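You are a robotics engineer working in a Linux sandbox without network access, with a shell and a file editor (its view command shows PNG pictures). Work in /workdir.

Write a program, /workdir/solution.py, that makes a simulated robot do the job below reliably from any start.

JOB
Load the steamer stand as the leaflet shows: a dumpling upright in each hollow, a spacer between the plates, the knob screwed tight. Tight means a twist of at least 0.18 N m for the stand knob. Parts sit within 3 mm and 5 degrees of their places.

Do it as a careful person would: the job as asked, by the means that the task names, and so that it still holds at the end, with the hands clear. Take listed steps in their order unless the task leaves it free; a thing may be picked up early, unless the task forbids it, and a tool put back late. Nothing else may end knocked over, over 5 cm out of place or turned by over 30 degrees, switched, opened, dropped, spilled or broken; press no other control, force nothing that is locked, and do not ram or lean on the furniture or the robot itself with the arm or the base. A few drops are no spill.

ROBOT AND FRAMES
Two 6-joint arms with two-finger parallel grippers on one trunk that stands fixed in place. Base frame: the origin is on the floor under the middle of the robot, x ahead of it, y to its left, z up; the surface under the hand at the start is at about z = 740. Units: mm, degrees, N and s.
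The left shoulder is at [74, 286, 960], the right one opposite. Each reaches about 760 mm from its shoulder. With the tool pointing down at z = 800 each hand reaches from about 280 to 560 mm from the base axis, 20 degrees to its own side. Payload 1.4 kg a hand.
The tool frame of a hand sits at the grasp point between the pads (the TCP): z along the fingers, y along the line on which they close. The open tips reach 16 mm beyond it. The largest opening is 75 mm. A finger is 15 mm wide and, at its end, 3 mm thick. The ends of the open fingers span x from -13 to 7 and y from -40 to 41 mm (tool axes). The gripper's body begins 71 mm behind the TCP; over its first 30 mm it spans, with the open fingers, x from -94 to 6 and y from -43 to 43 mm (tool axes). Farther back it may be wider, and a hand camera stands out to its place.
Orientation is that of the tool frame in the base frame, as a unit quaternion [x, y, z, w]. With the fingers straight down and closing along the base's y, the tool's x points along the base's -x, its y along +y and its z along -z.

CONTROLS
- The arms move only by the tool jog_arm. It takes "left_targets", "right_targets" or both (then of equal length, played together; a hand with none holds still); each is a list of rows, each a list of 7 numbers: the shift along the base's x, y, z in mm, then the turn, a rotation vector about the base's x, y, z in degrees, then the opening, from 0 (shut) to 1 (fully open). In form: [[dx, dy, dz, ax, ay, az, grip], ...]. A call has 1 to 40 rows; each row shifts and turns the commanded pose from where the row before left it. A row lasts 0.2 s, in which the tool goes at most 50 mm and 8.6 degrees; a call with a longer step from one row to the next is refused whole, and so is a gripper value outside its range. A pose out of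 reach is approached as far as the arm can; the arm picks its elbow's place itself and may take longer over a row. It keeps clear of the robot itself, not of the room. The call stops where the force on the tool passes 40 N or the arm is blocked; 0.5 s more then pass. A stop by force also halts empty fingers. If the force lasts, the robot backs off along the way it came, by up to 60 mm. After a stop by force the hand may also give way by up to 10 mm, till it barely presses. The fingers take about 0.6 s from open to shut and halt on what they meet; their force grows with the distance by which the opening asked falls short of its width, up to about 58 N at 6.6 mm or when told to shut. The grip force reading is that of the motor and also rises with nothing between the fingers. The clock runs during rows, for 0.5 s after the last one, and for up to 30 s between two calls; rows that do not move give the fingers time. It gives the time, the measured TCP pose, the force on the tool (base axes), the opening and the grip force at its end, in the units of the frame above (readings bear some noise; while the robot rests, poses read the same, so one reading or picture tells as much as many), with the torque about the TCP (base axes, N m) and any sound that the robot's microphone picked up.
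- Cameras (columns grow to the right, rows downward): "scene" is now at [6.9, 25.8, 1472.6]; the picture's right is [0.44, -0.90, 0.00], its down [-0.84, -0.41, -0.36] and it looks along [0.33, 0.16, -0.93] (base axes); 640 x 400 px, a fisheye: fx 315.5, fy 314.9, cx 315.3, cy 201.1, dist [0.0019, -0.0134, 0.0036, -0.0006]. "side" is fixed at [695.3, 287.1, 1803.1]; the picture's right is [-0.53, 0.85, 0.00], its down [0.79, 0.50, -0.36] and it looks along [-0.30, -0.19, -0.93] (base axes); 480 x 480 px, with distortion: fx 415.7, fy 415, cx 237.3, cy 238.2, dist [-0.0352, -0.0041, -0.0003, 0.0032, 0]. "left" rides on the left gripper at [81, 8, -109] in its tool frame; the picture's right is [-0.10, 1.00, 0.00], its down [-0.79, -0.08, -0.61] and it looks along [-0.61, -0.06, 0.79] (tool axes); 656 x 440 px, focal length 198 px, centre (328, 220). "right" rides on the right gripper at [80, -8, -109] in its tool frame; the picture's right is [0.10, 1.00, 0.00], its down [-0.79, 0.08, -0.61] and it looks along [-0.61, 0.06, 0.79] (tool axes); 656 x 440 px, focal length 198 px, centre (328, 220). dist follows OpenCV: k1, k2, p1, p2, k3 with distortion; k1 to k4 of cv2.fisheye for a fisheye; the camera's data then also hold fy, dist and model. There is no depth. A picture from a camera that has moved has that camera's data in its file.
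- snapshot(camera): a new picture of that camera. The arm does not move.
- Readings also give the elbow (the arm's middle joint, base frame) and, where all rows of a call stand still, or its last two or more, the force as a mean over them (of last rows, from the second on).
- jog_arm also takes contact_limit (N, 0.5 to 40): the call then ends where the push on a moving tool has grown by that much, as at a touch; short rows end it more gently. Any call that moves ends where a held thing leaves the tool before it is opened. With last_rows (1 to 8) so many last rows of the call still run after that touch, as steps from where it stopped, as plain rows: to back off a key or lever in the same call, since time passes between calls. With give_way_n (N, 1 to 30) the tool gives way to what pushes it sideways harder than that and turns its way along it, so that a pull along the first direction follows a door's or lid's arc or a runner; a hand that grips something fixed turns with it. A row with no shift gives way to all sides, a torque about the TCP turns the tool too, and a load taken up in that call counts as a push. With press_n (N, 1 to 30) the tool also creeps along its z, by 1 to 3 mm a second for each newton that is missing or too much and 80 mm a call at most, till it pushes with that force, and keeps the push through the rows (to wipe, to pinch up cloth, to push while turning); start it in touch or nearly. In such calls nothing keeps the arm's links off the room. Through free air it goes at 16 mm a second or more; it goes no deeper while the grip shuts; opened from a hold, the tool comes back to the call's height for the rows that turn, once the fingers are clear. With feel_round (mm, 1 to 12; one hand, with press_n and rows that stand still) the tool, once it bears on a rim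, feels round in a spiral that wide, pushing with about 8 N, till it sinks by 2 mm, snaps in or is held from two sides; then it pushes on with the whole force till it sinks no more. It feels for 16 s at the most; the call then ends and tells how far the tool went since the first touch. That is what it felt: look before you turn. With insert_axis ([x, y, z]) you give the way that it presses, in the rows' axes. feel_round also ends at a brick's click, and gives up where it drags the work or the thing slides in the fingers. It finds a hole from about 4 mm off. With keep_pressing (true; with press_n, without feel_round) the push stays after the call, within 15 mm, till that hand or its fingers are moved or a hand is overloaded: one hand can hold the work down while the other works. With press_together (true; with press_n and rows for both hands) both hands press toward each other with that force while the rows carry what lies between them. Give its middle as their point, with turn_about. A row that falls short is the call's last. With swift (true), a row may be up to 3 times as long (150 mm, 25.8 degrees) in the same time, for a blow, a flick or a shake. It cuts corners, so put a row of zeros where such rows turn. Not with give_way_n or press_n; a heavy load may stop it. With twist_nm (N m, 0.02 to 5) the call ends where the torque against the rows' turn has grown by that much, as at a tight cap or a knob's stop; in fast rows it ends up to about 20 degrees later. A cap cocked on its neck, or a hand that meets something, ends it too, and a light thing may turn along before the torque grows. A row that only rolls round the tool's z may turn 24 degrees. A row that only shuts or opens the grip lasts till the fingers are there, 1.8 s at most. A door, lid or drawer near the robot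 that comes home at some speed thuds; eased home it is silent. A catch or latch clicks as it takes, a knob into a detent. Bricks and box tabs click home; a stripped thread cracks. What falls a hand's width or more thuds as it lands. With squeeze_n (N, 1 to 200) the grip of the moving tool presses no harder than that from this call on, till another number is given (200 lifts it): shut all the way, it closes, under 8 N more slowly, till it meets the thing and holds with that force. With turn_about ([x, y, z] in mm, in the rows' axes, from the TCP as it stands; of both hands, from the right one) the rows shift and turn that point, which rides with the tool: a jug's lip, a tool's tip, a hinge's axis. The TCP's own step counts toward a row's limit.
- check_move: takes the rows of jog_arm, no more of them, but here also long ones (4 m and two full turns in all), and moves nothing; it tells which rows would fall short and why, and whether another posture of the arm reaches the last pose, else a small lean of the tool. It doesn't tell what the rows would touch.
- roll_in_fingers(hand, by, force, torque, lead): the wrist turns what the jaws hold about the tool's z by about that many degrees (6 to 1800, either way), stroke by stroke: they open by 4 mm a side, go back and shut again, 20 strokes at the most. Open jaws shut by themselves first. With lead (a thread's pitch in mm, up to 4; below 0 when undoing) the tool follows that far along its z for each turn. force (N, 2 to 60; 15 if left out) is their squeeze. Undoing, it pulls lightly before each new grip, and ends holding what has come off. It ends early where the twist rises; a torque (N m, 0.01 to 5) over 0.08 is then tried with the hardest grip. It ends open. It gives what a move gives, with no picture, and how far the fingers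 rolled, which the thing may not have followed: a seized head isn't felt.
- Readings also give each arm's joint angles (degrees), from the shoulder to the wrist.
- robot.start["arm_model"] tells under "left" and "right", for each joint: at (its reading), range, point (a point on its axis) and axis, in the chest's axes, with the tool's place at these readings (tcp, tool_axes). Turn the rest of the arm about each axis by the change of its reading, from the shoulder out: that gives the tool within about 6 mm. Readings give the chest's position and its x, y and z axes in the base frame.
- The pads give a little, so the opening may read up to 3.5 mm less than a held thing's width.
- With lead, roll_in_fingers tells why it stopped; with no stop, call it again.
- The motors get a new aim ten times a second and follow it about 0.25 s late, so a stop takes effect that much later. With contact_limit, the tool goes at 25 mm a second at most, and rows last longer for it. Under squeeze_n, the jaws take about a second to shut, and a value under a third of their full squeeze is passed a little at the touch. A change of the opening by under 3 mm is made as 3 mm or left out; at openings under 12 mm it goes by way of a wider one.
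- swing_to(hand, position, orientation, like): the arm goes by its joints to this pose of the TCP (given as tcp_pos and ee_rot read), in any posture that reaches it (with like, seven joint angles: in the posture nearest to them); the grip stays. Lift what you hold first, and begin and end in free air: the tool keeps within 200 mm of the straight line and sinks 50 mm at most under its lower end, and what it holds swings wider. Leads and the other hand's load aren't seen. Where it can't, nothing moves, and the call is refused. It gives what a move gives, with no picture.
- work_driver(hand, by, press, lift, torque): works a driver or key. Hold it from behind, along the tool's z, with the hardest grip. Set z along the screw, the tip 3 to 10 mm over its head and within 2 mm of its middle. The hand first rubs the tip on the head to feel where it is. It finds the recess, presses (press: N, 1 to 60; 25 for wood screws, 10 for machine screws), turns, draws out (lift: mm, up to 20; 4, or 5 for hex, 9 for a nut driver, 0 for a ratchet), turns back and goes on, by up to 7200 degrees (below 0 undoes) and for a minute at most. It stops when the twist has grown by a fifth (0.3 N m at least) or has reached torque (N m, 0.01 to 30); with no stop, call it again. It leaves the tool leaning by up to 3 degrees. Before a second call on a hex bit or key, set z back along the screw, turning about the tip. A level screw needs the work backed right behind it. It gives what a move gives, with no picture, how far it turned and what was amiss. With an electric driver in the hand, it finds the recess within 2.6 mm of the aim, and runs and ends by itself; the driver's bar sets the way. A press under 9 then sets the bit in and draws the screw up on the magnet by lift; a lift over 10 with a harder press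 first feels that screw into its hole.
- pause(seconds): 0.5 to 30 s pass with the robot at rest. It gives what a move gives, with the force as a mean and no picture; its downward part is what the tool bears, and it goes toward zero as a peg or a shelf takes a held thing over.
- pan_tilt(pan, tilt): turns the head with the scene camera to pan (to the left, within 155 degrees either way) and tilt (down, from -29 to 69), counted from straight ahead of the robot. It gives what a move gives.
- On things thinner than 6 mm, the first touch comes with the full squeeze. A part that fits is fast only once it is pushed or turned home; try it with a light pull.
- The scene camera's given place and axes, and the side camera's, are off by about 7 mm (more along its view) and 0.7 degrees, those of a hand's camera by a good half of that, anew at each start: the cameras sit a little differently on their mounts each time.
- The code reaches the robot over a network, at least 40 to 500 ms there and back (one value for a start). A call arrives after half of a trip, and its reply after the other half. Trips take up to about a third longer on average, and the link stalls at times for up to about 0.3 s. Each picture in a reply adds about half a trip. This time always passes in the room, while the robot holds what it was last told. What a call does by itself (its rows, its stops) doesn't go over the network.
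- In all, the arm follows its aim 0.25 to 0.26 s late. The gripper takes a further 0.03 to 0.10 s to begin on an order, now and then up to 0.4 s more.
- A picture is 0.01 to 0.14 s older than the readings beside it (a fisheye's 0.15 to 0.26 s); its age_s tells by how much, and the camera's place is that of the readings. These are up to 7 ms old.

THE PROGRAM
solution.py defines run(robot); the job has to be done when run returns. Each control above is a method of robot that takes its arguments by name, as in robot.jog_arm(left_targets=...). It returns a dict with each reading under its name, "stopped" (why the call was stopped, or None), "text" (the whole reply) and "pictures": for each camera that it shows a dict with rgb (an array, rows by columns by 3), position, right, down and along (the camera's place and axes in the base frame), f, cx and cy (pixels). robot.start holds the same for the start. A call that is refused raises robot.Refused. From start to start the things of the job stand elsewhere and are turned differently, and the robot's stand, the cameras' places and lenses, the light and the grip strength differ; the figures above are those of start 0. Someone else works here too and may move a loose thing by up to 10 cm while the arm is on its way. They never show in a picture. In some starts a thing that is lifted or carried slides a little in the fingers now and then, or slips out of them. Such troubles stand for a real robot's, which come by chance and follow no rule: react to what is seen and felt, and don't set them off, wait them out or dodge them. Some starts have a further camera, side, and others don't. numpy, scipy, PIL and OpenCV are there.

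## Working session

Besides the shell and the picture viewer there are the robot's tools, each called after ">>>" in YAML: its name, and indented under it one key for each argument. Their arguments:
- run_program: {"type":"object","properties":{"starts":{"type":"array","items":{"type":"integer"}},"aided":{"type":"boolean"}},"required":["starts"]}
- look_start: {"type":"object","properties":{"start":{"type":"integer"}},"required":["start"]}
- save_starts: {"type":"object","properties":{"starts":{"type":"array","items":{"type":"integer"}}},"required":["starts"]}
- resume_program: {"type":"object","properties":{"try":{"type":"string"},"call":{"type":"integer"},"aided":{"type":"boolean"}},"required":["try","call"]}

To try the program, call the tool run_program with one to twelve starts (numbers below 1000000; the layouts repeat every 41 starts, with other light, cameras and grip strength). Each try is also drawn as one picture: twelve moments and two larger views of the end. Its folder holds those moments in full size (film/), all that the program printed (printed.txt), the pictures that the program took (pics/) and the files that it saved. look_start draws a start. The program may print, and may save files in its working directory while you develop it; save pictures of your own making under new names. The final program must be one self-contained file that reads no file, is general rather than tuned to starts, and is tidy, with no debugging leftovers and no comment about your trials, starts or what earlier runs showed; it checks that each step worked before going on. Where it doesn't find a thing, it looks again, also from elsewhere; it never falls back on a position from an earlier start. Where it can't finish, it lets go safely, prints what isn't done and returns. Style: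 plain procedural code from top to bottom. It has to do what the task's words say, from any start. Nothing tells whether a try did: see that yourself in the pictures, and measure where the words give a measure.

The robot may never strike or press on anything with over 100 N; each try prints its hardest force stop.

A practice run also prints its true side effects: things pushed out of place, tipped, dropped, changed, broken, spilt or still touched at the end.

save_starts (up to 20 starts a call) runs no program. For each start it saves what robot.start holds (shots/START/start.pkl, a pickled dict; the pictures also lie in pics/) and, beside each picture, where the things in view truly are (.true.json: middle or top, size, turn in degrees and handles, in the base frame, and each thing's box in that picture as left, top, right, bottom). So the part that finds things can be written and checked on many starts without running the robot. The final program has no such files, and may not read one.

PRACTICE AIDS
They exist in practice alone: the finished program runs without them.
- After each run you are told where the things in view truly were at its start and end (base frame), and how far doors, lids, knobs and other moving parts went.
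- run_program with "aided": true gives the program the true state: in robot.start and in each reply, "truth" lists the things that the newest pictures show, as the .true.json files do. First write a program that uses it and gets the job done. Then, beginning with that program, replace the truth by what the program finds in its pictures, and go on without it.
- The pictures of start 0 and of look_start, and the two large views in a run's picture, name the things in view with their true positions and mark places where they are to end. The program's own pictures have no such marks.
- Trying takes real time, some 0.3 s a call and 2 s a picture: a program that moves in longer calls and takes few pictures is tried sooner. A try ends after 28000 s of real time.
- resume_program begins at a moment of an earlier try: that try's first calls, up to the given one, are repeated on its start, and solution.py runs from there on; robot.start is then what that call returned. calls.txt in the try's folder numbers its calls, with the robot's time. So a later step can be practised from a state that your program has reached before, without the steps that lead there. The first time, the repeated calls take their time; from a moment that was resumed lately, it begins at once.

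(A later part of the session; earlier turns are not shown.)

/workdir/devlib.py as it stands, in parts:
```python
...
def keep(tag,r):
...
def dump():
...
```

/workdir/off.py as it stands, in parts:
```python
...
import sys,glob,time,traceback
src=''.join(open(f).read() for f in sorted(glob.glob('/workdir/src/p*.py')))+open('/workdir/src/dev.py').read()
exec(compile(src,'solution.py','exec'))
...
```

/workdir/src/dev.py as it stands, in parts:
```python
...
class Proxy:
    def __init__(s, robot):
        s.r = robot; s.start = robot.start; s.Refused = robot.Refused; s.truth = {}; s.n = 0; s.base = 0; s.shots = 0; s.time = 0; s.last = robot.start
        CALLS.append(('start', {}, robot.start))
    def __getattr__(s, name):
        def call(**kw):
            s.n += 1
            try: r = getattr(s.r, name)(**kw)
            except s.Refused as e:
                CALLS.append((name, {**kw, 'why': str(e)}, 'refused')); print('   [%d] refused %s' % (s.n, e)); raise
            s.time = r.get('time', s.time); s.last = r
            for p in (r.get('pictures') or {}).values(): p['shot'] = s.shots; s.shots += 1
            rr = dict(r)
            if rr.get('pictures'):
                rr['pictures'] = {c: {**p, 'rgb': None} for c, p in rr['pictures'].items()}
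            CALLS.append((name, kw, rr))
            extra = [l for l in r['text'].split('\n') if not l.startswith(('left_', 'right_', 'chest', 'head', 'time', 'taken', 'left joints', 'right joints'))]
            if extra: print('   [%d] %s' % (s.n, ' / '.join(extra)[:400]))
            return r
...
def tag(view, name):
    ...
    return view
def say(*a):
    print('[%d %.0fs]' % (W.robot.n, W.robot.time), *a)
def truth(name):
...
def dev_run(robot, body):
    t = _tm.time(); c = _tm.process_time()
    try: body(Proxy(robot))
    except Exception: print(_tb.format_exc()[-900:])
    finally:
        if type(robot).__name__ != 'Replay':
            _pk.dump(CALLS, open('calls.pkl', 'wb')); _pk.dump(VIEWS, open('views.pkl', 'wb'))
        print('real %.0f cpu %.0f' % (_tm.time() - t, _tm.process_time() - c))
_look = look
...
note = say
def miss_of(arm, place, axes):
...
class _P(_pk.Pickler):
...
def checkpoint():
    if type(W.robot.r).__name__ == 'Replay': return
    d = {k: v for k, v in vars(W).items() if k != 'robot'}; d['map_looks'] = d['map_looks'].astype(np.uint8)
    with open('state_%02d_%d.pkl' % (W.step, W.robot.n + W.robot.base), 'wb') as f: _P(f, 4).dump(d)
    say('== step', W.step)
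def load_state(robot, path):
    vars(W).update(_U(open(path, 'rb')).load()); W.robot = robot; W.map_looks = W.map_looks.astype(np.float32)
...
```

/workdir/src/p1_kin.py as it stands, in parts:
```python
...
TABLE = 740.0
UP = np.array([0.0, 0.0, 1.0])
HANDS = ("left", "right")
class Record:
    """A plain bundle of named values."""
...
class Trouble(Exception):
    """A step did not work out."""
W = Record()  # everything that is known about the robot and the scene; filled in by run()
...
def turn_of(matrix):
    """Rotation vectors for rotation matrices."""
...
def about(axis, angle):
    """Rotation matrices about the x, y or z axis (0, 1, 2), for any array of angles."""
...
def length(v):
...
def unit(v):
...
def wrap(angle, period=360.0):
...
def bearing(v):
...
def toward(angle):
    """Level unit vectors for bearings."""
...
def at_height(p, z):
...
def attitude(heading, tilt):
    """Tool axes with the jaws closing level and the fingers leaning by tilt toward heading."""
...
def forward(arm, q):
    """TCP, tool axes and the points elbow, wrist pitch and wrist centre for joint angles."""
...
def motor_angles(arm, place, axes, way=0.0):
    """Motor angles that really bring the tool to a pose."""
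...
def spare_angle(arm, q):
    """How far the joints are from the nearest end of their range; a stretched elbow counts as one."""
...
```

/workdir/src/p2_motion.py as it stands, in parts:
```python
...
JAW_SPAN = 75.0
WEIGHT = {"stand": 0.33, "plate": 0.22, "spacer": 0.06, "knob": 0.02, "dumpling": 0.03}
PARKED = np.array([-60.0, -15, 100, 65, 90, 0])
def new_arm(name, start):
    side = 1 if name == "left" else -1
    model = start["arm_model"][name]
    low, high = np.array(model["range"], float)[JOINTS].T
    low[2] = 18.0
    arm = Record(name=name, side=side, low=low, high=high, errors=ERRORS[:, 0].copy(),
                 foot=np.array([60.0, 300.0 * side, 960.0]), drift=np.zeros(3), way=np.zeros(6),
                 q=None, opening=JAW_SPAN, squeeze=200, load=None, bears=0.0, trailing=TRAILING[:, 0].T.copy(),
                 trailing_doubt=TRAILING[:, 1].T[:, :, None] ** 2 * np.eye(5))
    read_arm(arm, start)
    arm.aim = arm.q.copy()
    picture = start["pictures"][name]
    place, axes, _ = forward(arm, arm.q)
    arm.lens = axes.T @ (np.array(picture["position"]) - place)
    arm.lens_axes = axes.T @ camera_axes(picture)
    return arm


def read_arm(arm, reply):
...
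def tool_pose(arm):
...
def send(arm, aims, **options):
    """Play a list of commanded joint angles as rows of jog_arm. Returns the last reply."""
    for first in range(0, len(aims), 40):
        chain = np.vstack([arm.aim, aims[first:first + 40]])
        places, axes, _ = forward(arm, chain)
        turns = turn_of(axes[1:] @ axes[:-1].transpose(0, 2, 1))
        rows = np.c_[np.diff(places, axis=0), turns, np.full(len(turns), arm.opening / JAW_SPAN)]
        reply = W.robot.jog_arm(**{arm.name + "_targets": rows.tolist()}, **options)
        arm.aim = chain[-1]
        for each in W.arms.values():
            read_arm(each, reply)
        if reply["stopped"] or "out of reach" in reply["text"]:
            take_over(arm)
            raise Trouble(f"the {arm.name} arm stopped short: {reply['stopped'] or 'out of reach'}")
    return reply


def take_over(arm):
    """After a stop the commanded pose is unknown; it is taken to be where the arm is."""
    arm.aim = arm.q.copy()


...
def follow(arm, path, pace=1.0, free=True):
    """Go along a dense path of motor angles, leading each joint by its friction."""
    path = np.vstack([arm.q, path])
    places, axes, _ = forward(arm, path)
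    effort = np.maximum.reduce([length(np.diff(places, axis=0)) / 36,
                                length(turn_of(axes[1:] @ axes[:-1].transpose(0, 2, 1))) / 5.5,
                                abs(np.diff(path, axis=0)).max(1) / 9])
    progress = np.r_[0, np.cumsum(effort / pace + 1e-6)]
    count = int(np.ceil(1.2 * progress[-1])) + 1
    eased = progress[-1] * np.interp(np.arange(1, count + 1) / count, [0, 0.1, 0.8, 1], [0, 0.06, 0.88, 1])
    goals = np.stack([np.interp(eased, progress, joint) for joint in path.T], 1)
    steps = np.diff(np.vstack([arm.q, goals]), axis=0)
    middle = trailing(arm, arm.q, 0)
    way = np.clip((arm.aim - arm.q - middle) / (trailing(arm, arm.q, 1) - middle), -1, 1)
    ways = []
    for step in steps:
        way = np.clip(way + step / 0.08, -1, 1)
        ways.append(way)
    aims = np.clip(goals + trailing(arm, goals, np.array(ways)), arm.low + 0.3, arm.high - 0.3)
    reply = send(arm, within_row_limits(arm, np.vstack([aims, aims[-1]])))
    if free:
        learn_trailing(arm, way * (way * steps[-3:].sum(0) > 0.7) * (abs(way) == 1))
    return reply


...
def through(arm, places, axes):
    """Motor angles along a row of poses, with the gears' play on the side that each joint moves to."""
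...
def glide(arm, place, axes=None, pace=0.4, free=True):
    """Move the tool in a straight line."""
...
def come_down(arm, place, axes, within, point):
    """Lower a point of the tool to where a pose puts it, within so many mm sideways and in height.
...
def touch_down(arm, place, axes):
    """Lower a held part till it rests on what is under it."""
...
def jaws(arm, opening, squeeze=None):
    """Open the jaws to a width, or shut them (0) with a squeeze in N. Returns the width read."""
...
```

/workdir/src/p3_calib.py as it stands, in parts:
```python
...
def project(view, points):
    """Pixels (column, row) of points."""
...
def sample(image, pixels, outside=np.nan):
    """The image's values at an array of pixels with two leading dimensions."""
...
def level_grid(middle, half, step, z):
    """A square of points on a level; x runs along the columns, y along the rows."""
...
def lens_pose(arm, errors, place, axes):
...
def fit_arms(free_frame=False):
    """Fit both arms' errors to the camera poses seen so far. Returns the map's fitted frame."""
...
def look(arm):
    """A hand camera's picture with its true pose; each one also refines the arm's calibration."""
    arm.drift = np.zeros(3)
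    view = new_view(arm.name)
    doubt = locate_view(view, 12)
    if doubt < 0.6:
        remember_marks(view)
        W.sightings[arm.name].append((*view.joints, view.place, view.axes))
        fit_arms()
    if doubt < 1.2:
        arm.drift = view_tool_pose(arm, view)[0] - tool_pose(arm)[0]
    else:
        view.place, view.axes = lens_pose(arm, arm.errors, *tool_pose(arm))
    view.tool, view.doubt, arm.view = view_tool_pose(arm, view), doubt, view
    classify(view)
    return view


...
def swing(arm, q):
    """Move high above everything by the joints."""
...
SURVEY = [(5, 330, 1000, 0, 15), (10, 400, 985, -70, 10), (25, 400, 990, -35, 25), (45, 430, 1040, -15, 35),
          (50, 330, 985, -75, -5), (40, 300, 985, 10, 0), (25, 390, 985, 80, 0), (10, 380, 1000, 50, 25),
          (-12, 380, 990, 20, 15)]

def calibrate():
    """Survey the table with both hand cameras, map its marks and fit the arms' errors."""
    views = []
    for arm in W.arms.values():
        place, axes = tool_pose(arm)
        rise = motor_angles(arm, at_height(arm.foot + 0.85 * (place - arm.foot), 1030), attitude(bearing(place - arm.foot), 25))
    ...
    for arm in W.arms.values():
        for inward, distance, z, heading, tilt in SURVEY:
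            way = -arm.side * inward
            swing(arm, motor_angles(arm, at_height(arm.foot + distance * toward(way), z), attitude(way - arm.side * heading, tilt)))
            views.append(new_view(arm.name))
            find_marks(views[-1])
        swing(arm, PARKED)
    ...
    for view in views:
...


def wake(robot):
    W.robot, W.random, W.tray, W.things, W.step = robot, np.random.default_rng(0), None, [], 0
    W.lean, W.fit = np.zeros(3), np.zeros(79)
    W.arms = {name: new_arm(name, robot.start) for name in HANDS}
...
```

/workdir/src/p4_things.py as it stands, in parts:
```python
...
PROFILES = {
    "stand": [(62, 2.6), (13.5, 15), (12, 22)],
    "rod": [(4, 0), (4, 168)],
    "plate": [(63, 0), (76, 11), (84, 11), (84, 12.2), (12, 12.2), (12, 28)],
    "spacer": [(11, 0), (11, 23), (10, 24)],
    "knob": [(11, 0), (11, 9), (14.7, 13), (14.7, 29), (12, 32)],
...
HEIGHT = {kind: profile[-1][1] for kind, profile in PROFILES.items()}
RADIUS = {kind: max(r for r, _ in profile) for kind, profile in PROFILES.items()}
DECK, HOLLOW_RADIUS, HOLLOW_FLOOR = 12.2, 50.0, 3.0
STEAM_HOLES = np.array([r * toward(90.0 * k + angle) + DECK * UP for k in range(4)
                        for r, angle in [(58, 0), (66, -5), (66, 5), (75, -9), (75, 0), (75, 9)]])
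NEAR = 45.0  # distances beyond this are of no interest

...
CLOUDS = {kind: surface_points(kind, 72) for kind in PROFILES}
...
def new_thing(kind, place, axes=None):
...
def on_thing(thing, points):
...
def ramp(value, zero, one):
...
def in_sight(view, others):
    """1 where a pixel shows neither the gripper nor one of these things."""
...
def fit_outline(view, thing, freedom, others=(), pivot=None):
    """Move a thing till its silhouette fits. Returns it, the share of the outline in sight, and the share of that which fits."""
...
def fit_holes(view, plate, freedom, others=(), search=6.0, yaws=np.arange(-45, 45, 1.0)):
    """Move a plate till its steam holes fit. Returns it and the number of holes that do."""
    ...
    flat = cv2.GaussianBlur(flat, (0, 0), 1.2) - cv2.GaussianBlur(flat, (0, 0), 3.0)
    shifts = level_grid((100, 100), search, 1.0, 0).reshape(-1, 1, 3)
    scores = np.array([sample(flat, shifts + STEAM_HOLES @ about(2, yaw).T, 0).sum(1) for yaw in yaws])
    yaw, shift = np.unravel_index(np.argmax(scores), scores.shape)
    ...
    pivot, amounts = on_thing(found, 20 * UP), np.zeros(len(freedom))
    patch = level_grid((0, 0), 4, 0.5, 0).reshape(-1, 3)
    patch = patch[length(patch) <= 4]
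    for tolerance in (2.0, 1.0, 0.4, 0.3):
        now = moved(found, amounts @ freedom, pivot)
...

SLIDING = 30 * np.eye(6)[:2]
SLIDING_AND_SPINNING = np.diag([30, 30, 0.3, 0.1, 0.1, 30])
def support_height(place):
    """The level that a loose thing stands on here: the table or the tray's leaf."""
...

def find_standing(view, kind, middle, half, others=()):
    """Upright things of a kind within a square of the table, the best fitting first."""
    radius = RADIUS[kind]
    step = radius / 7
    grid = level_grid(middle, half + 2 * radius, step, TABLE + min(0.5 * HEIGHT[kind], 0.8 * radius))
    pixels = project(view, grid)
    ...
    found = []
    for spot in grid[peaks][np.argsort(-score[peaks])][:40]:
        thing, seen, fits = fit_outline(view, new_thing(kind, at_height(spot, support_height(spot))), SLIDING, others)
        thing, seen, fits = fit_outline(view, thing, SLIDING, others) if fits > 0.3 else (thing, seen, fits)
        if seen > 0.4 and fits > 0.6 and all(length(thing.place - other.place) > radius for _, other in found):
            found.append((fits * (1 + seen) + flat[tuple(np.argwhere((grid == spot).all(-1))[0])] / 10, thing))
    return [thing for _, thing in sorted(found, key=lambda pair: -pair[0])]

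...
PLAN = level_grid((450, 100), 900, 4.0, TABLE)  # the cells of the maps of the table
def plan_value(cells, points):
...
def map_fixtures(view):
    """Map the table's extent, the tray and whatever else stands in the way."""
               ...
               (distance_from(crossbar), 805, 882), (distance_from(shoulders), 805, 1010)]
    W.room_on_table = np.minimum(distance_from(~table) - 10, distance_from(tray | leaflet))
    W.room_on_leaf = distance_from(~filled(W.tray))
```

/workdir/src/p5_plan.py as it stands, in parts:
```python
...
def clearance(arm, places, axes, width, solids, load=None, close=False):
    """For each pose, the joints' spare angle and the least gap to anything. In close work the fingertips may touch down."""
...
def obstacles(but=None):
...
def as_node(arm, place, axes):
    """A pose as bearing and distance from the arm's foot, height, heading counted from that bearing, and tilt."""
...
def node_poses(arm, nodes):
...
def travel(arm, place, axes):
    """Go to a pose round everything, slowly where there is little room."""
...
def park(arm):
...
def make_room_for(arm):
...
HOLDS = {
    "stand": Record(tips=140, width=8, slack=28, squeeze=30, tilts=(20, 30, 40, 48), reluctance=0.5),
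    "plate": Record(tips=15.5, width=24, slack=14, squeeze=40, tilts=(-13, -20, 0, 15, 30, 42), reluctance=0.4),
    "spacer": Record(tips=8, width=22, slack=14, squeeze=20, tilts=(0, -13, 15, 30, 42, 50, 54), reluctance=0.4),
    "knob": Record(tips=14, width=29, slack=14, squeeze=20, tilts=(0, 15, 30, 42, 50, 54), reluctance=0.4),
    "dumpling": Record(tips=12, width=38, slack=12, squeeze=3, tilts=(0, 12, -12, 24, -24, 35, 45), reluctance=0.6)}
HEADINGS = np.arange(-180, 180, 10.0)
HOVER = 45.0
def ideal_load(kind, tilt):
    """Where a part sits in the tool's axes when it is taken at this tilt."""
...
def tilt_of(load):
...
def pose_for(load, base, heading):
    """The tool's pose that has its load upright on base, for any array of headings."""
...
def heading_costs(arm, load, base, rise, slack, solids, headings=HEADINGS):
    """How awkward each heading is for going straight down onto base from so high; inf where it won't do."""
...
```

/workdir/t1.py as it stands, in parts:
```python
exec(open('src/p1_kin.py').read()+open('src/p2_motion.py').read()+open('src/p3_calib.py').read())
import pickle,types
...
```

```bash
cd /workdir; python3 - <<'E'
def sub(f,a,b,n=1):
    s=open(f).read(); assert s.count(a)>=1,(f,a); open(f,'w').write(s.replace(a,b) if n==0 else s.replace(a,b,n))
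f='src/p4_things.py'
sub(f,'''NEAR = 45.0 ''','''PLEATS, PLEAT_ANGLES = 11, np.arange(66) * 360 / 66
PLEAT_POINTS = np.array([np.interp(z, *np.array(PROFILES["dumpling"]).T[::-1]) * toward(PLEAT_ANGLES) + z * UP for z in np.arange(9, 36, 2.5)])
COUNT = {"stand": 1, "plate": 3, "spacer": 2, "knob": 1, "dumpling": 12}
NEAR = 45.0 ''')
sub(f,'''SLIDING = 30''','''def fit_pleats(view, dumpling, shifts, others=(), squash=np.eye(3)):
    """Shift a dumpling till its pleats fit. Returns it and whether they do."""
    scale = view.focal[0] / length(dumpling.place - view.place)
    grey, mask = np.log(view.rgb.mean(2) + 8), in_sight(view, list(others))
    creases = (cv2.GaussianBlur(grey, (0, 0), 1.6 * scale) - cv2.GaussianBlur(grey, (0, 0), max(0.45 * scale, 0.5))).clip(-0.04, 0.04)
    points = dumpling.place + PLEAT_POINTS @ (squash @ dumpling.axes).T
    normals = unit(np.cross(np.gradient(points, axis=1), np.gradient(points, axis=0)))
    facing = ramp((normals * unit(view.place - points)).sum(-1), 0.2, 0.5)
    waves = np.exp(1j * PLEATS * np.radians(PLEAT_ANGLES + 0 * facing))[facing > 0]
    pixels = project(view, points[facing > 0] + shifts[:, None])
    weight, values = facing[facing > 0] * sample(mask, pixels, 0), sample(creases, pixels, 0)
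    values -= ((values * weight).sum(1) / (weight.sum(1) + 1e-6))[:, None]
    first, second = (values * weight) @ waves, (values * weight) @ waves ** 2
    strength = abs(first) + (second * np.conj(unit(first[:, None])[:, 0]) ** 2).real
    scores = strength / np.sqrt(((values ** 2 + 1e-5) * weight).sum(1) * facing.sum() + 1e-9)
    peak = np.maximum(scores - 0.85 * scores.max(), 1e-9) * (length(shifts - shifts[np.argmax(scores)]) < 2.5)
    W.score = scores.max()
    return new_thing("dumpling", dumpling.place + peak @ shifts / peak.sum(), dumpling.axes), scores.max() > 0.33


def square(half, step=0.75):
    """Level shifts in all directions."""
    return level_grid((0, 0), half, step, 0).reshape(-1, 3)


SINKING = 30 * np.eye(6)[2:3]
SLIDING = 30''')
sub(f,'''    shifts = level_grid((100, 100), search, 1.0, 0).reshape(-1, 1, 3)
''','''    shifts = (square(search, 1.0) + [100, 100, 0])[:, None]
''')
sub(f,'''    patch = level_grid((0, 0), 4, 0.5, 0).reshape(-1, 3)
    patch = patch[length(patch) <= 4]
''','''    patch = square(4, 0.5)[length(square(4, 0.5)) <= 4]
''')
sub(f,'''def find_standing(view, kind, middle, half, others=()):
    """Upright things of a kind within a square of the table, the best fitting first."""
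    radius = RADIUS[kind]
    step = radius / 7
    grid = level_grid(middle, half + 2 * radius, step, TABLE + min(0.5 * HEIGHT[kind], 0.8 * radius))''',
'''def find_standing(view, kind, middle, half, others=(), level=None):
    """Upright things of a kind within a square of the table or of another level, the best fitting first."""
    radius = RADIUS[kind]
    grid = level_grid(middle, half + 2 * radius, radius / 7, (level or TABLE) + min(0.5 * HEIGHT[kind], 0.8 * radius))''')
sub(f,'''    for spot in grid[peaks][np.argsort(-score[peaks])][:40]:
        thing, seen, fits = fit_outline(view, new_thing(kind, at_height(spot, support_height(spot))), SLIDING, others)''',
'''    for value, spot in sorted(zip(score[peaks], grid[peaks]), key=lambda pair: -pair[0])[:40]:
        thing, seen, fits = fit_outline(view, new_thing(kind, at_height(spot, level or support_height(spot))), SLIDING, others)''')
sub(f,"flat[tuple(np.argwhere((grid == spot).all(-1))[0])] / 10","value / 4")
f='src/p3_calib.py'
sub(f,'''        W.sightings[arm.name].append((*view.joints, view.place, view.axes))
        fit_arms()''','''        W.sightings[arm.name].append((*view.joints, view.place, view.axes))
        del W.sightings[arm.name][len(SURVEY):-60]
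        fit_arms()''')
s=open(f).read(); s=s[:s.index('\n\ndef wake')]; open(f,'w').write(s)
f='src/p2_motion.py'
sub(f,'''        reply = W.robot.jog_arm(**{arm.name + "_targets": rows.tolist()}, **options)
''','''        try:
            reply = W.robot.jog_arm(**{arm.name + "_targets": rows.tolist()}, **options)
        except W.robot.Refused as refusal:
            raise Trouble(f"a move of the {arm.name} arm was refused: {refusal}")
''')
sub(f,'''            take_over(arm)
''','''            arm.aim, arm.aim_known = arm.q.copy(), False
''')
sub(f,'''def take_over(arm):
    """After a stop the commanded pose is unknown; it is taken to be where the arm is."""
    arm.aim = arm.q.copy()
''','''def reset_aim(arm):
    """Rows count from the commanded pose, which a stop leaves unknown. A short swing sets it anew."""
    arm.aim = arm.q + 2 * np.sign(arm.low + arm.high - 2 * arm.q)
    place, axes, _ = forward(arm, arm.aim)
    reply = W.robot.swing_to(hand=arm.name, position=place.tolist(), orientation=Rotation.from_matrix(axes).as_quat().tolist())
    read_arm(arm, reply)
    arm.aim_known = True
''')
sub(f,"load=None, bears=0.0, trailing","load=None, bears=0.0, view=None, aim_known=True, trailing")
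sub(f,"    if free:\n","    if free and arm.aim_known:\n")
f='src/p5_plan.py'
sub(f,'''"knob": Record(tips=14, width=29, slack=14, squeeze=20, tilts=(0, 15, 30, 42, 50, 54)''','''"knob": Record(tips=14, width=30, slack=14, squeeze=40, tilts=(0, 8, 15, 30, 42, 50, 54)''')
E
cat > src/p6_skills.py <<'E'


# ---------------------------------------------------------------- what is where

def in_tool(thing, tool):
    return new_thing(thing.kind, (thing.place - tool[0]) @ tool[1], tool[1].T @ thing.axes)


def in_room(load, tool):
    return new_thing(load.kind, tool[0] + tool[1] @ load.place, tool[1] @ load.axes)


def yaw_of(thing):
    return bearing(thing.axes[:, 0])


def stack(kind=None):
    """The parts that are in their places, from the bottom up."""
    return sorted((thing for thing in W.things if thing.done and kind in (None, thing.kind)), key=lambda thing: thing.place[2])


def loose(kind):
    return [thing for thing in obstacles() if thing.kind == kind and not thing.done]


def seat():
    """Where the next part comes to rest on the rod."""
    return W.stand.place + UP * sum(HEIGHT[thing.kind] for thing in stack() if thing.kind in ("stand", "plate", "spacer"))


def rod_top():
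    return W.stand.place + HEIGHT["rod"] * UP


def hollows():
    return on_thing(stack("plate")[-1], HOLLOW_RADIUS * toward(45 + 90.0 * np.arange(4)) + HOLLOW_FLOOR * UP)


def empty_hollows():
    return [n for n, base in enumerate(hollows()) if all(length(thing.place - base) > 10 for thing in stack("dumpling"))]


def held_things(view):
    arm = W.arms.get(view.camera)
    return [in_room(arm.load, view.tool)] if arm and arm.load else []


def lose(thing):
    """Forget a part that is not where it was thought to be; it will be searched for."""
    W.things.remove(thing)
    W.lost_at = thing.place


def spot(view, thing):
    """Refine where a loose, upright thing stands."""
    others = obstacles(thing) + held_things(view)
    found, seen, fits = fit_outline(view, thing, SLIDING, others)
    good = seen > 0.3 and fits > 0.6
    if thing.kind == "plate" and good:
        found, holes = fit_holes(view, found, SLIDING_AND_SPINNING, others)
        found, good = new_thing("plate", at_height(found.place, thing.place[2]), about(2, yaw_of(found))), holes >= 8
    if thing.kind == "dumpling":
        found, good = fit_pleats(view, found if good else thing, square(6), others)
    note("spot", thing.kind, found.place, found.place - thing.place, "%.2f %.2f %.2f" % (seen, fits, W.score), "doubt %.2f" % view.doubt, vs_truth(found))
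    if not good:
        lose(thing)
        raise Trouble(f"the {thing.kind} is not where it was")
    thing.place, thing.axes = found.place, found.axes


def spot_stand(view, search=6.0):
    """Refine where the stand is, by its top plate once it has one. Says whether that worked."""
    before, top = W.stand.place, (stack("plate") or [W.stand])[-1]
    above = [thing for thing in stack() if thing.place[2] >= top.place[2]]
    if top is W.stand:
        found, seen, fits = fit_outline(view, top, SLIDING, obstacles(top) + held_things(view))
        good = seen > 0.45 and fits > 0.55
        found = found if length(found.place - before) > 2.5 else top
        note("stand", found.place - before, "%.2f %.2f" % (seen, fits), "doubt %.2f" % view.doubt, vs_truth(found))
    else:
        others = above[1:] + [new_thing("rod", before)] + held_things(view)
        found, holes = fit_holes(view, top, SLIDING_AND_SPINNING, others, search)
        good = holes >= 7
        note("stack", found.place - top.place, "%.1f" % (yaw_of(found) - yaw_of(top)), holes, "doubt %.2f" % view.doubt, vs_truth(found))
    if good:
        spin = about(2, yaw_of(found) - yaw_of(top))
        for thing in above:
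            thing.place, thing.axes = before + spin @ (thing.place - before), spin @ thing.axes
        for thing in stack():
            thing.place = thing.place + (found.place - before) * [1, 1, 0]
    return good


def still_holds(arm):
    hold = HOLDS[arm.load.kind]
    return -(11 if arm.load.kind == "dumpling" else 4.5) < arm.width - hold.width < 3


def check_load(arm, view):
    """Measure how the part sits in the fingers, where it may have slid down."""
    load, held = arm.load, in_room(arm.load, view.tool)
    if not still_holds(arm):
        raise Trouble(f"the {load.kind} has left the fingers")
    if load.kind == "plate":
        found, holes = fit_holes(view, held, 5 * np.eye(6), yaws=np.arange(-8, 9.0))
        good = holes >= 8
        note("holes", holes)
    elif load.kind == "dumpling":
        across = view.tool[1][:, 1]
        shifts = np.array([down * UP + aside * across for down in np.arange(-15, 5, 0.5) for aside in (-1, 0, 1)])
        found, good = fit_pleats(view, held, shifts, squash=np.eye(3) - (1 - arm.width / 37) * np.outer(across, across))
        note("pleats %.2f" % W.score)
    else:
        found, seen, fits = fit_outline(view, held, SINKING)
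        good = seen > 0.15 and fits > 0.5
        note("outline %.2f %.2f" % (seen, fits))
    note("in hand", load.kind, good, found.place - held.place, turn_of(found.axes @ held.axes.T), arm.width, vs_truth(held))
    if good and (load.kind == "plate" or abs(found.place - held.place)[2] > 2):
        found = in_tool(found, view.tool)
        load.place, load.axes = found.place, found.axes
    if load.kind == "plate" and not good:
        raise Trouble("the plate has shifted in the fingers")


# ---------------------------------------------------------------- taking and putting

def hover_over(arm, thing, load, heading):
    """Go over a part and look at it. Says whether it stands as the plan took it to."""
    make_room_for(arm)
    jaws(arm, HOLDS[thing.kind].width + HOLDS[thing.kind].slack)
    place, axes = pose_for(load, thing.place, heading)
    travel(arm, place + HOVER * UP, axes)
    place, yaw = thing.place, yaw_of(thing)
    spot(look(arm), thing)
    return length(thing.place - place) < 10 and abs(wrap(yaw_of(thing) - yaw, 90)) < 4


def grip(arm, thing, load):
    """Shut the jaws on a part, which they centre between them."""
    jaws(arm, 0, HOLDS[thing.kind].squeeze)
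    view = look(arm)
    arm.load = in_tool(thing, view.tool)
    note("grip", arm.load.place - load.place, arm.width)
    arm.load.place[1], arm.load.thing = load.place[1], thing
    check_load(arm, view)


def take(arm, thing, load, heading):
    place, axes = pose_for(load, thing.place, heading)
    come_down(arm, place, axes, (2.5, 2.2), load.place)
    grip(arm, thing, load)
    arm.bears = WEIGHT[thing.kind]
    glide(arm, place + HOVER * UP, axes, 0.3)
    check_load(arm, look(arm))


def let_go(arm, base):
    thing, hold = arm.load.thing, HOLDS[arm.load.kind]
    thing.place, thing.axes = base, about(2, yaw_of(in_room(arm.load, tool_pose(arm))))
    arm.load, arm.bears = None, 0.0
    jaws(arm, hold.width + hold.slack / 2)
    return thing


def lift_clear(arm, least=HOVER):
    """Lift the hand straight up, by the least height and on till it and its load are clear of everything."""
    place, axes = tool_pose(arm)
    places = place + np.arange(least, 200, 10)[:, None] * UP
    spare, gaps = clearance(arm, places, np.tile(axes, (len(places), 1, 1)), max(arm.opening, arm.width), obstacles(), arm.load)
    glide(arm, places[np.argmax(np.minimum(gaps, 14) * (spare > 0.5))], axes, 0.3)


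def put_down(arm, base, heading):
    """Stand the part on the table or the leaf."""
    place, axes = pose_for(arm.load, base, heading)
    travel(arm, place + HOVER * UP, axes)
    check_load(arm, look(arm))
    glide(arm, *pose_for(arm.load, base + 8 * UP, heading))
    touch_down(arm, *pose_for(arm.load, base, heading))
    thing = let_go(arm, base)
    lift_clear(arm)
    spot(look(arm), thing)


def look_at_stand(arm, place, axes):
    """Find the stand from beside a pose over it, where the load does not hide it."""
    target = on_thing(stack("plate")[-1], STEAM_HOLES) if stack("plate") else on_thing(W.stand, CLOUDS["stand"][:72:3])
    offsets = [[way, out, 0, 0, tilt] for way in range(-32, 33, 8) for out in (0, -70, 50) for tilt in (0, 15)]
    places, attitudes = node_poses(arm, as_node(arm, place, axes) + offsets)
    spare, gaps = clearance(arm, places, attitudes, arm.width, obstacles(), arm.load)
    options = []
    for n in np.flatnonzero((spare > 3) & (gaps > 12)):
        view = Record(**{**vars(arm.view), "tool": (places[n], attitudes[n]), "width": arm.width})
        view.place, view.axes = lens_pose(arm, arm.errors, *view.tool)
        share = sample(in_sight(view, held_things(view)), project(view, target)[None], 0).mean()
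        detour = length(places[n] - place) + length(places[n] - tool_pose(arm)[0])
        options.append((0.5 * detour + 3 * offsets[n][4] - 700 * min(share, 0.85), n))
    for _, n in sorted(options)[:7:3]:
        travel(arm, places[n], attitudes[n])
        view = look(arm)
        if arm.load:
            check_load(arm, view)
        if spot_stand(view):
            return
    W.stand_lost, W.lost_at = True, W.stand.place
    raise Trouble("the stand is not where it was")


def onto_rod(arm, heading):
    """Lower the held part over the rod's end."""
    def pose(up):
        return pose_for(arm.load, rod_top() + up * UP, heading)

    look_at_stand(arm, *pose(22))
    travel(arm, *pose(22))
    check_load(arm, look(arm))
    come_down(arm, *pose(5), (1.2, 4), arm.load.place)
    glide(arm, *pose(-11), 0.1, False)
    view = look(arm)
    check_load(arm, view)
    depth = rod_top()[2] - in_room(arm.load, view.tool).place[2]
    note("entered %.1f" % depth, miss_of(arm, *pose(-11)), arm.force)
    if depth < 3.5:
        raise Trouble(f"the {arm.load.kind} has missed the rod")


def thread_on(arm, heading):
    """Lower a plate or spacer down the rod."""
    onto_rod(arm, heading)
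    base = seat()
    glide(arm, *pose_for(arm.load, base + 6 * UP, heading), 0.25, False)
    touch_down(arm, *pose_for(arm.load, base, heading))
    let_go(arm, base).done = True
    lift_clear(arm, max(HOVER, rod_top()[2] + 20 - tool_pose(arm)[0][2]))
    spot_stand(look(arm))


def nest(arm, number, heading):
    """Set a dumpling into a hollow of the top plate."""
    def pose(up):
        return pose_for(arm.load, hollows()[number] + up * UP, heading)

    travel(arm, *pose(HOVER))
    view = look(arm)
    check_load(arm, view)
    if not spot_stand(view):
        look_at_stand(arm, *pose(HOVER + 40))
        travel(arm, *pose(HOVER))
    come_down(arm, *pose(2.0), (1.4, 1.8), arm.load.place)
    dumpling = let_go(arm, hollows()[number])
    lift_clear(arm)
    view = look(arm)
    spot_stand(view)
    dumpling.place = hollows()[number]
    found, good = fit_pleats(view, dumpling, square(9), [new_thing("rod", W.stand.place)])
    note("NESTED", found.place - dumpling.place, "%.2f" % W.score, vs_truth(dumpling))
    if not good:
        lose(dumpling)
    dumpling.place, dumpling.done = found.place, length(found.place - dumpling.place) < 2.6
    if not (good and dumpling.done):
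        raise Trouble("the dumpling does not sit right in its hollow")


# ---------------------------------------------------------------- screwing

PITCH, THREAD_LENGTH, TIGHT = 1.25, 7.0, 0.38  # the twist read for tight leaves room for the joints' friction


def stroke_range(arm, load):
    """The first and last heading of the longest clockwise stroke that the arm can give the knob."""
    headings = bearing(W.stand.place - arm.foot) + np.arange(120, -121, -5.0)
    solids = [thing for thing in obstacles() if thing.kind != "knob"]
    spare = spare_angle(arm, motor_angles(arm, *pose_for(load, seat(), headings)))
    good = (spare > 5) & np.isfinite(heading_costs(arm, load, seat(), 30, HOLDS["knob"].slack, solids, headings))
    runs = [run[good[run]] for run in np.split(np.arange(len(good)), np.flatnonzero(np.diff(good)) + 1)]
    run = max(runs, key=len)
    return (headings[run[0]], headings[run[-1]]) if len(run) else (0.0, 0.0)


def stroke(arm, first, last):
    """Turn the gripped knob, in ever smaller steps as it nears its seat. Says whether it is tight.

    The hand presses down meanwhile: only its friction on the table keeps the stand from turning along.
    """
    heading, twist = first, 0.0
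    base = in_room(arm.load, tool_pose(arm)).place
    arm.bears = -2.2 if W.turned else -1.0
    while heading > last and twist < TIGHT:
        step = min(12 if twist > 0.13 else 28 if W.turned > 1500 else 80, heading - last)
        heading, W.turned = heading - step, W.turned + step
        glide(arm, *pose_for(arm.load, at_height(W.stand.place, base[2]), heading), 1.2 if step > 30 else 0.7, False)
        twist = arm.torque[2]
        note("turn %d" % W.turned, in_room(arm.load, tool_pose(arm)).place - seat(), arm.force, arm.torque)
    arm.bears = 0.0
    glide(arm, *pose_for(arm.load, at_height(W.stand.place, base[2]), heading + 10 * twist), 0.7, False)
    return twist >= TIGHT


def screw_tight(arm, load):
    """Screw the knob down, stroke by stroke."""
    knob, (first, last) = stack("knob")[0], stroke_range(arm, load)

    def base():
        return seat() + max(THREAD_LENGTH - PITCH * W.turned / 360, 0) * UP

    while W.turned < 3600:
        if not arm.load:
            spot_stand(look(arm))
            glide(arm, *pose_for(load, base() + 2 * UP, first))
            knob.place = base()
            grip(arm, knob, load)
        tight = stroke(arm, first + wrap(bearing(tool_pose(arm)[1][:, 1]) - 90 - first), last)
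        let_go(arm, base())
        jaws(arm, HOLDS["knob"].width + HOLDS["knob"].slack)
        if tight:
            break
        headings = np.linspace(last, first - 8, 60)
        follow(arm, through(arm, *pose_for(load, base() + 2 * UP, headings)), 1.4)
    lift_clear(arm, 20)
    view = look(arm)
    spot_stand(view)
    found, seen, fits = fit_outline(view, new_thing("knob", seat()), SINKING)
    note("KNOB", found.place - seat(), "%.2f %.2f" % (seen, fits), W.turned, vs_truth(found))
    if not tight:
        raise Trouble("the knob turns without getting tight")
    if fits > 0.5 and found.place[2] > seat()[2] + 3.5:
        raise Trouble("the knob jams above the top plate")
    W.tight = True
E
cat > src/p7_job.py <<'E'


# ---------------------------------------------------------------- planning a transfer

def ways_to_put(kind, base, rise):
    """Every arm and hold that can lower such a part onto base, with the cost of each heading."""
    ways = []
    for arm in W.arms.values():
        for rank, tilt in enumerate(HOLDS[kind].tilts):
            load = ideal_load(kind, tilt)
            costs = heading_costs(arm, load, base, rise, HOLDS[kind].slack / 2, obstacles()) + HOLDS[kind].reluctance * rank
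            if np.isfinite(costs.min()):
                ways.append(Record(arm=arm, load=load, costs=costs))
    return ways


def ways_to_screw():
    """Every arm and hold that gives the knob long strokes; it is put on where a stroke begins."""
    ways = []
    for arm in W.arms.values():
        for rank, tilt in enumerate(HOLDS["knob"].tilts[:4]):
            load = ideal_load("knob", tilt)
            first, last = stroke_range(arm, load)
            if first - last > 80:
                costs = np.where(abs(wrap(HEADINGS - first + 10)) <= 5, 1200 / (first - last) + 0.2 * rank, np.inf)
                ways.append(Record(arm=arm, load=load, costs=costs))
    return ways


def best_transfer(thing, ways, yaw=None):
    """The cheapest way that can also pick the thing up, with the heading for that; or None."""
    best = None
    for way in sorted(ways, key=lambda way: way.costs.min()):
        if best and way.costs.min() + 3.8 > best.cost:
            break
        spin = 0 if yaw is None else wrap(yaw - yaw_of(thing), 90)
        picks = heading_costs(way.arm, way.load, thing.place, HOVER, HOLDS[thing.kind].slack, obstacles(thing), HEADINGS - spin)
        total = picks[:, None] + way.costs + abs(wrap(HEADINGS[:, None] - HEADINGS)) / 400
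        if yaw is not None:
            total[(HEADINGS[:, None] - HEADINGS) % 90 != 0] = np.inf
        if np.isfinite(total.min()) and (best is None or total.min() < best.cost):
            best = Record(**vars(way), cost=total.min(), thing=thing, pick=HEADINGS[np.argmin(total.min(1))] - spin)
    return best


def best_heading(arm, base, rise, yaw=None):
    """The handiest heading for lowering the part that is held onto base."""
    headings = HEADINGS
    if yaw is not None:
        headings = yaw - yaw_of(in_room(arm.load, pose_for(arm.load, base, 0.0))) + np.arange(0, 360, 90)
    now = bearing(tool_pose(arm)[1][:, 1]) - 90
    costs = heading_costs(arm, arm.load, base, rise, HOLDS[arm.load.kind].slack / 2, obstacles(), headings)
    if not np.isfinite(costs.min()):
        raise Trouble(f"the {arm.load.kind} cannot be put in its place as it is held")
    return headings[np.argmin(costs + abs(wrap(headings - now)) / 400)]


def reach_costs(arm, load, bases):
    """How awkward it is for the joints alone to take a part from each of these places."""
    headings = bearing(bases - arm.foot)[:, None] + np.arange(-90, 91, 30)
    places, axes = pose_for(load, bases[:, None], headings)
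    spare = np.minimum(*(spare_angle(arm, motor_angles(arm, places + up * UP, axes)) for up in (0, HOVER))).max(1)
    return np.where(spare > 3, 60 / np.clip(spare, 3, 25), np.inf)


def free_places(thing):
    """Where a part could be stood, and how cramped it would be there; dumplings stay on the leaf."""
    places = PLAN[::4, ::4].reshape(-1, 3)
    room = plan_value(W.room_on_leaf if thing.kind == "dumpling" else W.room_on_table, places)
    for other in obstacles(thing):
        room = np.minimum(room, length((places - other.place)[:, :2]) - RADIUS["plate" if other.kind == "stand" else other.kind])
    room -= RADIUS["plate" if thing.kind == "stand" else thing.kind]
    return places[room > 12] + 4 * UP * (thing.kind == "dumpling"), 2.5 * ramp(room[room > 12], 40, 12)


def best_put(arm, load, thing, places, costs):
    """The cheapest of the most promising places, as cost, place and heading."""
    best = np.inf, None, None
    for n in np.argsort(costs)[:12]:
        if costs[n] + 3.8 < best[0]:
            puts = heading_costs(arm, load, places[n], HOVER, HOLDS[thing.kind].slack, obstacles(thing))
            best = min(best, (costs[n] + puts.min(), places[n], HEADINGS[np.argmin(puts)]), key=lambda option: option[0])
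    return best


def shift_thing(thing, places, wishes):
    """Move a loose part to one of these places; wishes gives the cost of each."""
    options = []
    for arm in W.arms.values():
        for rank, tilt in enumerate(HOLDS[thing.kind].tilts):
            load = ideal_load(thing.kind, tilt)
            picks = heading_costs(arm, load, thing.place, HOVER, HOLDS[thing.kind].slack, obstacles(thing))
            if np.isfinite(picks.min()):
                costs = wishes + reach_costs(arm, load, places) + picks.min() + 0.3 * HOLDS[thing.kind].reluctance * rank
                options.append((costs, arm, load, HEADINGS[np.argmin(picks)]))
    best = None
    for costs, arm, load, pick in sorted(options, key=lambda option: option[0].min()):
        if best is None or costs.min() + 3.8 < best[0]:
            cost, place, put = best_put(arm, load, thing, places, costs)
            if np.isfinite(cost) and (best is None or cost < best[0]):
                best = cost, arm, load, pick, place, put
    if best is None:
        raise Trouble(f"neither arm can move the {thing.kind}")
    _, arm, load, pick, place, put = best
    note("SHIFT", thing.kind, thing.place, "->", place, arm.name, "tilt %.0f" % tilt_of(load), pick, put, "cost %.1f" % best[0])
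    if hover_over(arm, thing, load, pick):
        take(arm, thing, load, pick)
        put_down(arm, place, put)


def set_aside(arm):
    """Put what the hand holds down on a free place nearby."""
    places, cramped = free_places(arm.load.thing)
    costs = cramped + reach_costs(arm, arm.load, places) + length(places - tool_pose(arm)[0]) / 150
    cost, place, heading = best_put(arm, arm.load, arm.load.thing, places, costs)
    if not np.isfinite(cost):
        raise Trouble(f"there is no place to put the {arm.load.kind} down")
    put_down(arm, place, heading)


def bring_nearer(thing, ways):
    """Stand a part where one of these ways can pick it up."""
    places, cramped = free_places(thing)
    wishes = np.min([np.minimum(reach_costs(way.arm, way.load, places), length(places - way.arm.foot) / 10) + way.costs.min() for way in ways], 0)
    away = length(places - thing.place)
    shift_thing(thing, places, wishes + cramped + away / 300 + 99 * (away < 30))


def fetch(kind, ways, yaw=None):
    """Pick up the handiest part of a kind, after bringing one within reach if need be. Returns the arm."""
    for arm in W.arms.values():
        if arm.load and arm.load.kind == kind:
            return arm
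        if arm.load:
            set_aside(arm)
    if not ways:
        raise Trouble(f"neither arm can put the {kind} in its place")
    for _ in range(7):
        things = sorted(loose(kind), key=lambda thing: length(thing.place - W.stand.place))
        plans = [plan for plan in (best_transfer(thing, ways, yaw) for thing in things[:4]) if plan]
        plan = min(plans, key=lambda plan: plan.cost + things.index(plan.thing) / 2, default=None)
        if plan is None or plan.cost > min(way.costs.min() for way in ways) + 16:
            bring_nearer(things[0], ways)
            continue
        note("FETCH", kind, plan.thing.place, plan.arm.name, "tilt %.0f" % tilt_of(plan.load), "pick %.0f" % plan.pick, "cost %.1f" % plan.cost)
        if hover_over(plan.arm, plan.thing, plan.load, plan.pick):
            take(plan.arm, plan.thing, plan.load, plan.pick)
            return plan.arm
    raise Trouble(f"no {kind} could be brought within reach")


# ---------------------------------------------------------------- the steps of the job

def stand_cost(places):
    near, far = np.sort([length((places - arm.foot)[..., :2]) for arm in W.arms.values()], 0)
    return np.maximum(near - 365, 0) / 5 + np.maximum(310 - near, 0) / 5 + np.maximum(far - 400, 0) / 40


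def place_stand():
    """Move the stand to where the arms can work from above its rod."""
    for arm in W.arms.values():
        if arm.load:
            set_aside(arm)
    places, cramped = free_places(W.stand)
    wishes = stand_cost(places) + cramped + length(places - W.stand.place) / 100
    if stand_cost(W.stand.place) > wishes.min() + 2:
        shift_thing(W.stand, places, wishes)
    else:
        W.stand.done = True


def add_plate():
    near = min(W.arms.values(), key=lambda arm: length(W.stand.place - arm.foot))
    yaw = yaw_of(stack("plate")[0]) if stack("plate") else bearing(W.stand.place - near.foot)
    rise = (rod_top() - seat())[2] + 22
    arm = fetch("plate", ways_to_put("plate", seat(), rise), yaw)
    thread_on(arm, best_heading(arm, seat(), rise, yaw))


def add_spacer():
    rise = (rod_top() - seat())[2] + 22
    arm = fetch("spacer", ways_to_put("spacer", seat(), rise))
    thread_on(arm, best_heading(arm, seat(), rise))


def add_dumpling():
    astray = [length(thing.place - hollows()).min() < 45 for thing in loose("dumpling")]
    number = empty_hollows()[0]
    arm = fetch("dumpling", ways_to_put("dumpling", hollows()[number], HOVER))
    nest(arm, number, best_heading(arm, hollows()[number], HOVER))


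def add_knob():
    arm = fetch("knob", ways_to_screw())
    onto_rod(arm, stroke_range(arm, arm.load)[0])
    knob = arm.load.thing
    knob.place, knob.done, W.turned = seat() + THREAD_LENGTH * UP, True, 0.0
    screw_tight(arm, ideal_load("knob", tilt_of(arm.load)))


def tighten_knob():
    """Take up the screwing again with the knob already on the rod."""
    way = min(ways_to_screw(), key=lambda way: way.costs.min(), default=None)
    if way is None:
        raise Trouble("neither arm can turn the knob")
    make_room_for(way.arm)
    jaws(way.arm, HOLDS["knob"].width + HOLDS["knob"].slack)
    place, axes = pose_for(way.load, stack("knob")[0].place, stroke_range(way.arm, way.load)[0])
    travel(way.arm, place + 30 * UP, axes)
    screw_tight(way.arm, way.load)


def next_step():
    """The leaflet's next step; None when all are done."""
    plates, spacers = len(stack("plate")), len(stack("spacer"))
    if not W.stand.done:
        return place_stand
    if plates and empty_hollows():
        return add_dumpling
    if plates < COUNT["plate"]:
        return add_plate if plates == spacers else add_spacer
    if not stack("knob"):
        return add_knob
    return None if W.tight else tighten_knob


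# ---------------------------------------------------------------- searching and recovering

def missing():
    return [kind for kind in COUNT if sum(thing.kind == kind for thing in W.things) < COUNT[kind]]


def search_view(view):
    """Add the missing parts that a picture shows."""
    for kind in missing():
        others = obstacles() + held_things(view)
        for found in find_standing(view, kind, (450, 100), 600, others if W.surveyed else ()):
            apart = all(length((found.place - thing.place)[:2]) > 0.8 * (RADIUS[kind] + RADIUS[thing.kind]) for thing in obstacles())
            if apart and kind in missing() and plan_value(W.on_table, found.place):
                W.things.append(found)
                W.stand = found if kind == "stand" else W.stand
                note("found", kind, found.place, view.camera, vs_truth(found))
    if W.stand_lost:
        top = (stack("plate") or [W.stand])[-1]
        others = [thing for thing in obstacles() if not thing.done] + held_things(view)
        for found in find_standing(view, top.kind, top.place, 130, others, top.place[2])[:1]:
            shift = found.place - top.place
            for thing in stack():
                thing.place = thing.place + shift
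            W.stand_lost, W.stand.done = False, top is not W.stand
            note("found the stand", shift, view.camera)


def search():
    """Look for what is missing: with the hands as they are, with the head, then with the hands from all round."""
    def done():
        return not missing() and not W.stand_lost

    for arm in W.arms.values():
        if not done() and abs(arm.q - PARKED).max() > 4:
            search_view(look(arm))
    for pan, tilt in [(10, 55), (-15, 62), (35, 62)]:
        if not done():
            make_room_for(None)
            search_view(head_view(pan, tilt))
    stations = [(arm, *survey_pose(arm, *station)) for arm in W.arms.values() for station in SURVEY]
    for arm, place, axes in sorted(stations, key=lambda station: length(station[1] - W.lost_at)):
        if not done():
            make_room_for(arm)
            travel(arm, place + 25 * UP, axes)
            search_view(look(arm))
    if not done():
        raise Trouble(f"the search has not found the {', '.join(missing()) or 'stand'}")


def recover(failures):
    """Get the hands clear after a step has failed, and find what has gone astray."""
    for arm in W.arms.values():
        if arm.load and arm.load.thing.done:
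            let_go(arm, arm.load.thing.place)
        elif arm.load and not still_holds(arm):
            arm.load.thing.place = in_room(arm.load, tool_pose(arm)).place
            lose(arm.load.thing)
            arm.load, arm.bears = None, 0.0
        if not arm.load and arm.opening == 0:
            jaws(arm, min(arm.width + 12, JAW_SPAN))
        if abs(arm.q - PARKED).max() > 4:
            lift_clear(arm, 0)
        if not arm.aim_known:
            park(arm)
            reset_aim(arm)
    search()
    for arm in W.arms.values():
        if arm.load and failures % 2 == 0:
            set_aside(arm)


def work():
    failures = 0
    while failures or next_step():
        checkpoint()
        try:
            if failures:
                recover(failures)
            if next_step():
                next_step()()
            failures = 0
        except Trouble as trouble:
            failures += 1
            if failures > 7:
                raise
            print(f"Trying again: {trouble}.")
    make_room_for(None)


def wake(robot):
    vars(W).clear()
    vars(W).update(robot=robot, random=np.random.default_rng(0), arms={name: new_arm(name, robot.start) for name in HANDS},
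                   lean=np.zeros(3), fit=np.zeros(79), sightings={name: [] for name in HANDS},
                   map_places=np.zeros((0, 2)), map_looks=np.zeros((0, 128), np.float32), tray=None, things=[],
                   stand=None, stand_lost=False, lost_at=np.array([450, 100, TABLE]), surveyed=False, turned=0.0, tight=False, score=0)


def survey():
    view = head_view()
    map_fixtures(view)
    search_view(view)
    W.surveyed = True
    search()
E
python3 - <<'E'
def sub(f,a,b,n=1):
    s=open(f).read(); assert s.count(a)>=1,(f,a); open(f,'w').write(s.replace(a,b) if n==0 else s.replace(a,b,n))
f='/workdir/src/p3_calib.py'
sub(f,'''        for inward, distance, z, heading, tilt in SURVEY:
            way = -arm.side * inward
            swing(arm, motor_angles(arm, at_height(arm.foot + distance * toward(way), z), attitude(way - arm.side * heading, tilt)))
''','''        for station in SURVEY:
            swing(arm, motor_angles(arm, *survey_pose(arm, *station)))
''')
sub(f,'''def calibrate():''','''def survey_pose(arm, inward, distance, z, heading, tilt):
    way = -arm.side * inward
    return at_height(arm.foot + distance * toward(way), z), attitude(way - arm.side * heading, tilt)


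def calibrate():''')
sub('/workdir/src/p4_things.py',"    W.room_on_table =","    W.on_table = table\n    W.room_on_table =")
f='/workdir/src/dev.py'
s=open(f).read()
s=s.replace('''def say(*a):
    print('[%d %.0fs]' % (W.robot.n, W.robot.time), *a)''','''LOG = []; _print = print
def say(*a):
    LOG.append(' '.join(['[%d %.0fs]' % (W.robot.n + W.robot.base, W.robot.time)] + [str(x) for x in a]))
def print(*a):
    say('PRINT', *a); _print(LOG[-1][:230])
NAMES = {'stand': 'steamer stand', 'plate': 'steamer plate', 'spacer': 'brass spacer', 'knob': 'stand knob', 'dumpling': 'rice dumpling'}
def vs_truth(thing):
    """true base minus believed base, true tilt and yaw"""
    T = [t for t in W.robot.truth if t['name'] == NAMES[thing.kind]]
    if not T: return 'T none'
    D = [np.array(t['centre']) - (20 if thing.kind == 'dumpling' else HEIGHT[thing.kind] / 2) * thing.axes[:, 2] - thing.place for t in T]
    n = np.argmin(length(np.array(D)))
    return 'T %s tilt %s' % (np.round(D[n], 1), T[n].get('tilt'))''')
s=s.replace("s.truth = {};","s.truth = [];").replace("s.time = r.get('time', s.time); s.last = r","s.time = r.get('time', s.time); s.last = r\n            if name == 'snapshot': s.truth = r.get('truth') or []")
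s=s.replace("except Exception: print(_tb.format_exc()[-900:])","except Exception: LOG.append(_tb.format_exc()); _print(_tb.format_exc()[-500:])")
s=s.replace("        print('real %.0f cpu %.0f'","            open('log.txt', 'w').write('\\n'.join(LOG) + '\\n')\n        _print('real %.0f cpu %.0f'")
s=s.replace("'state_%02d_%d.pkl' % (W.step, W.robot.n + W.robot.base)","'state_%02d_%d.pkl' % (len(stack()), W.robot.n + W.robot.base)").replace("say('== step', W.step)","say('== stack', len(stack()))")
s=s.replace("d['map_looks'] = d['map_looks'].astype(np.uint8)","d['map_looks'] = d['map_looks'].astype(np.uint8)\n    keep = {n: a.view for n, a in W.arms.items()}\n    for a in W.arms.values(): a.view = a.view and Record(camera=a.name, rgb=np.zeros((440, 656, 3), np.uint8)[..., :0], lens={}, focal=a.view.focal, centre=a.view.centre)")
s=s.replace("_P(f, 4).dump(d)\n","_P(f, 4).dump(d)\n    for n, a in W.arms.items(): a.view = keep[n]\n")
s+='''_head_view = head_view
def head_view(*a): return tag(_head_view(*a), 'head')
'''
open(f,'w').write(s)
E
cat > ex4.py <<'E'
def body(robot):
    wake(robot); calibrate(); survey(); work(); print('DONE')
E
./build.sh ex4.py; cat rp.py; du -sh runs; df -h /workdir | tail -1
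```

```text
1944 solution.py
"""replay(run, upto): run that try's own solution.py on its recorded replies; returns its globals"""
import pickle,glob,cv2,numpy as np,io,contextlib,os
class Stop(BaseException): pass
class Replay:
    class Refused(Exception): pass
    def __init__(s,d,upto):
        s.C=pickle.load(open(d+'/calls.pkl','rb')); s.start=s.C[0][2]; s.k=0; s.upto=upto
        s.F=[f for f in sorted(glob.glob(d+'/pics/*.png'),key=lambda f:int(f.split('/')[-1].split('_')[0]))]
        s.F=s.F[len(s.F)-sum(len(r.get('pictures') or {}) for k,_,r in s.C[1:] if r!='refused'):]
    def __getattr__(s,name):
        def call(**kw):
            s.k+=1
            if s.k>s.upto or s.k>=len(s.C): raise Stop()
            n,k,r=s.C[s.k]
            if n!=name: print('replay diverges at',s.k,n,name); raise Stop()
            if r=='refused': raise s.Refused(k.get('why',''))
            r=dict(r)
            if r.get('pictures'): r['pictures']={c:{**p,'rgb':cv2.imread(s.F[p['shot']])[...,::-1].copy()} for c,p in r['pictures'].items()}
            return r
        return call
def replay(run,upto=10**9,quiet=True,src=None,patch=None):
    d=glob.glob(f'/workdir/runs/{run}*')[0]; G={}
    exec(compile(open(src or d+'/solution.py').read(),src or d+'/solution.py','exec'),G)
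    if patch: patch(G)
    try:
        with contextlib.redirect_stdout(io.StringIO()) if quiet else contextlib.nullcontext(): G['run'](Replay(d,upto))
    except Stop as e:
        tb=e.__traceback__; G['frames']={}
        while tb: G['frames'][tb.tb_frame.f_code.co_name]=tb.tb_frame.f_locals; tb=tb.tb_next
    return G
1.5G	runs
/dev/vda        252G  3.0G   79G   4% /
```

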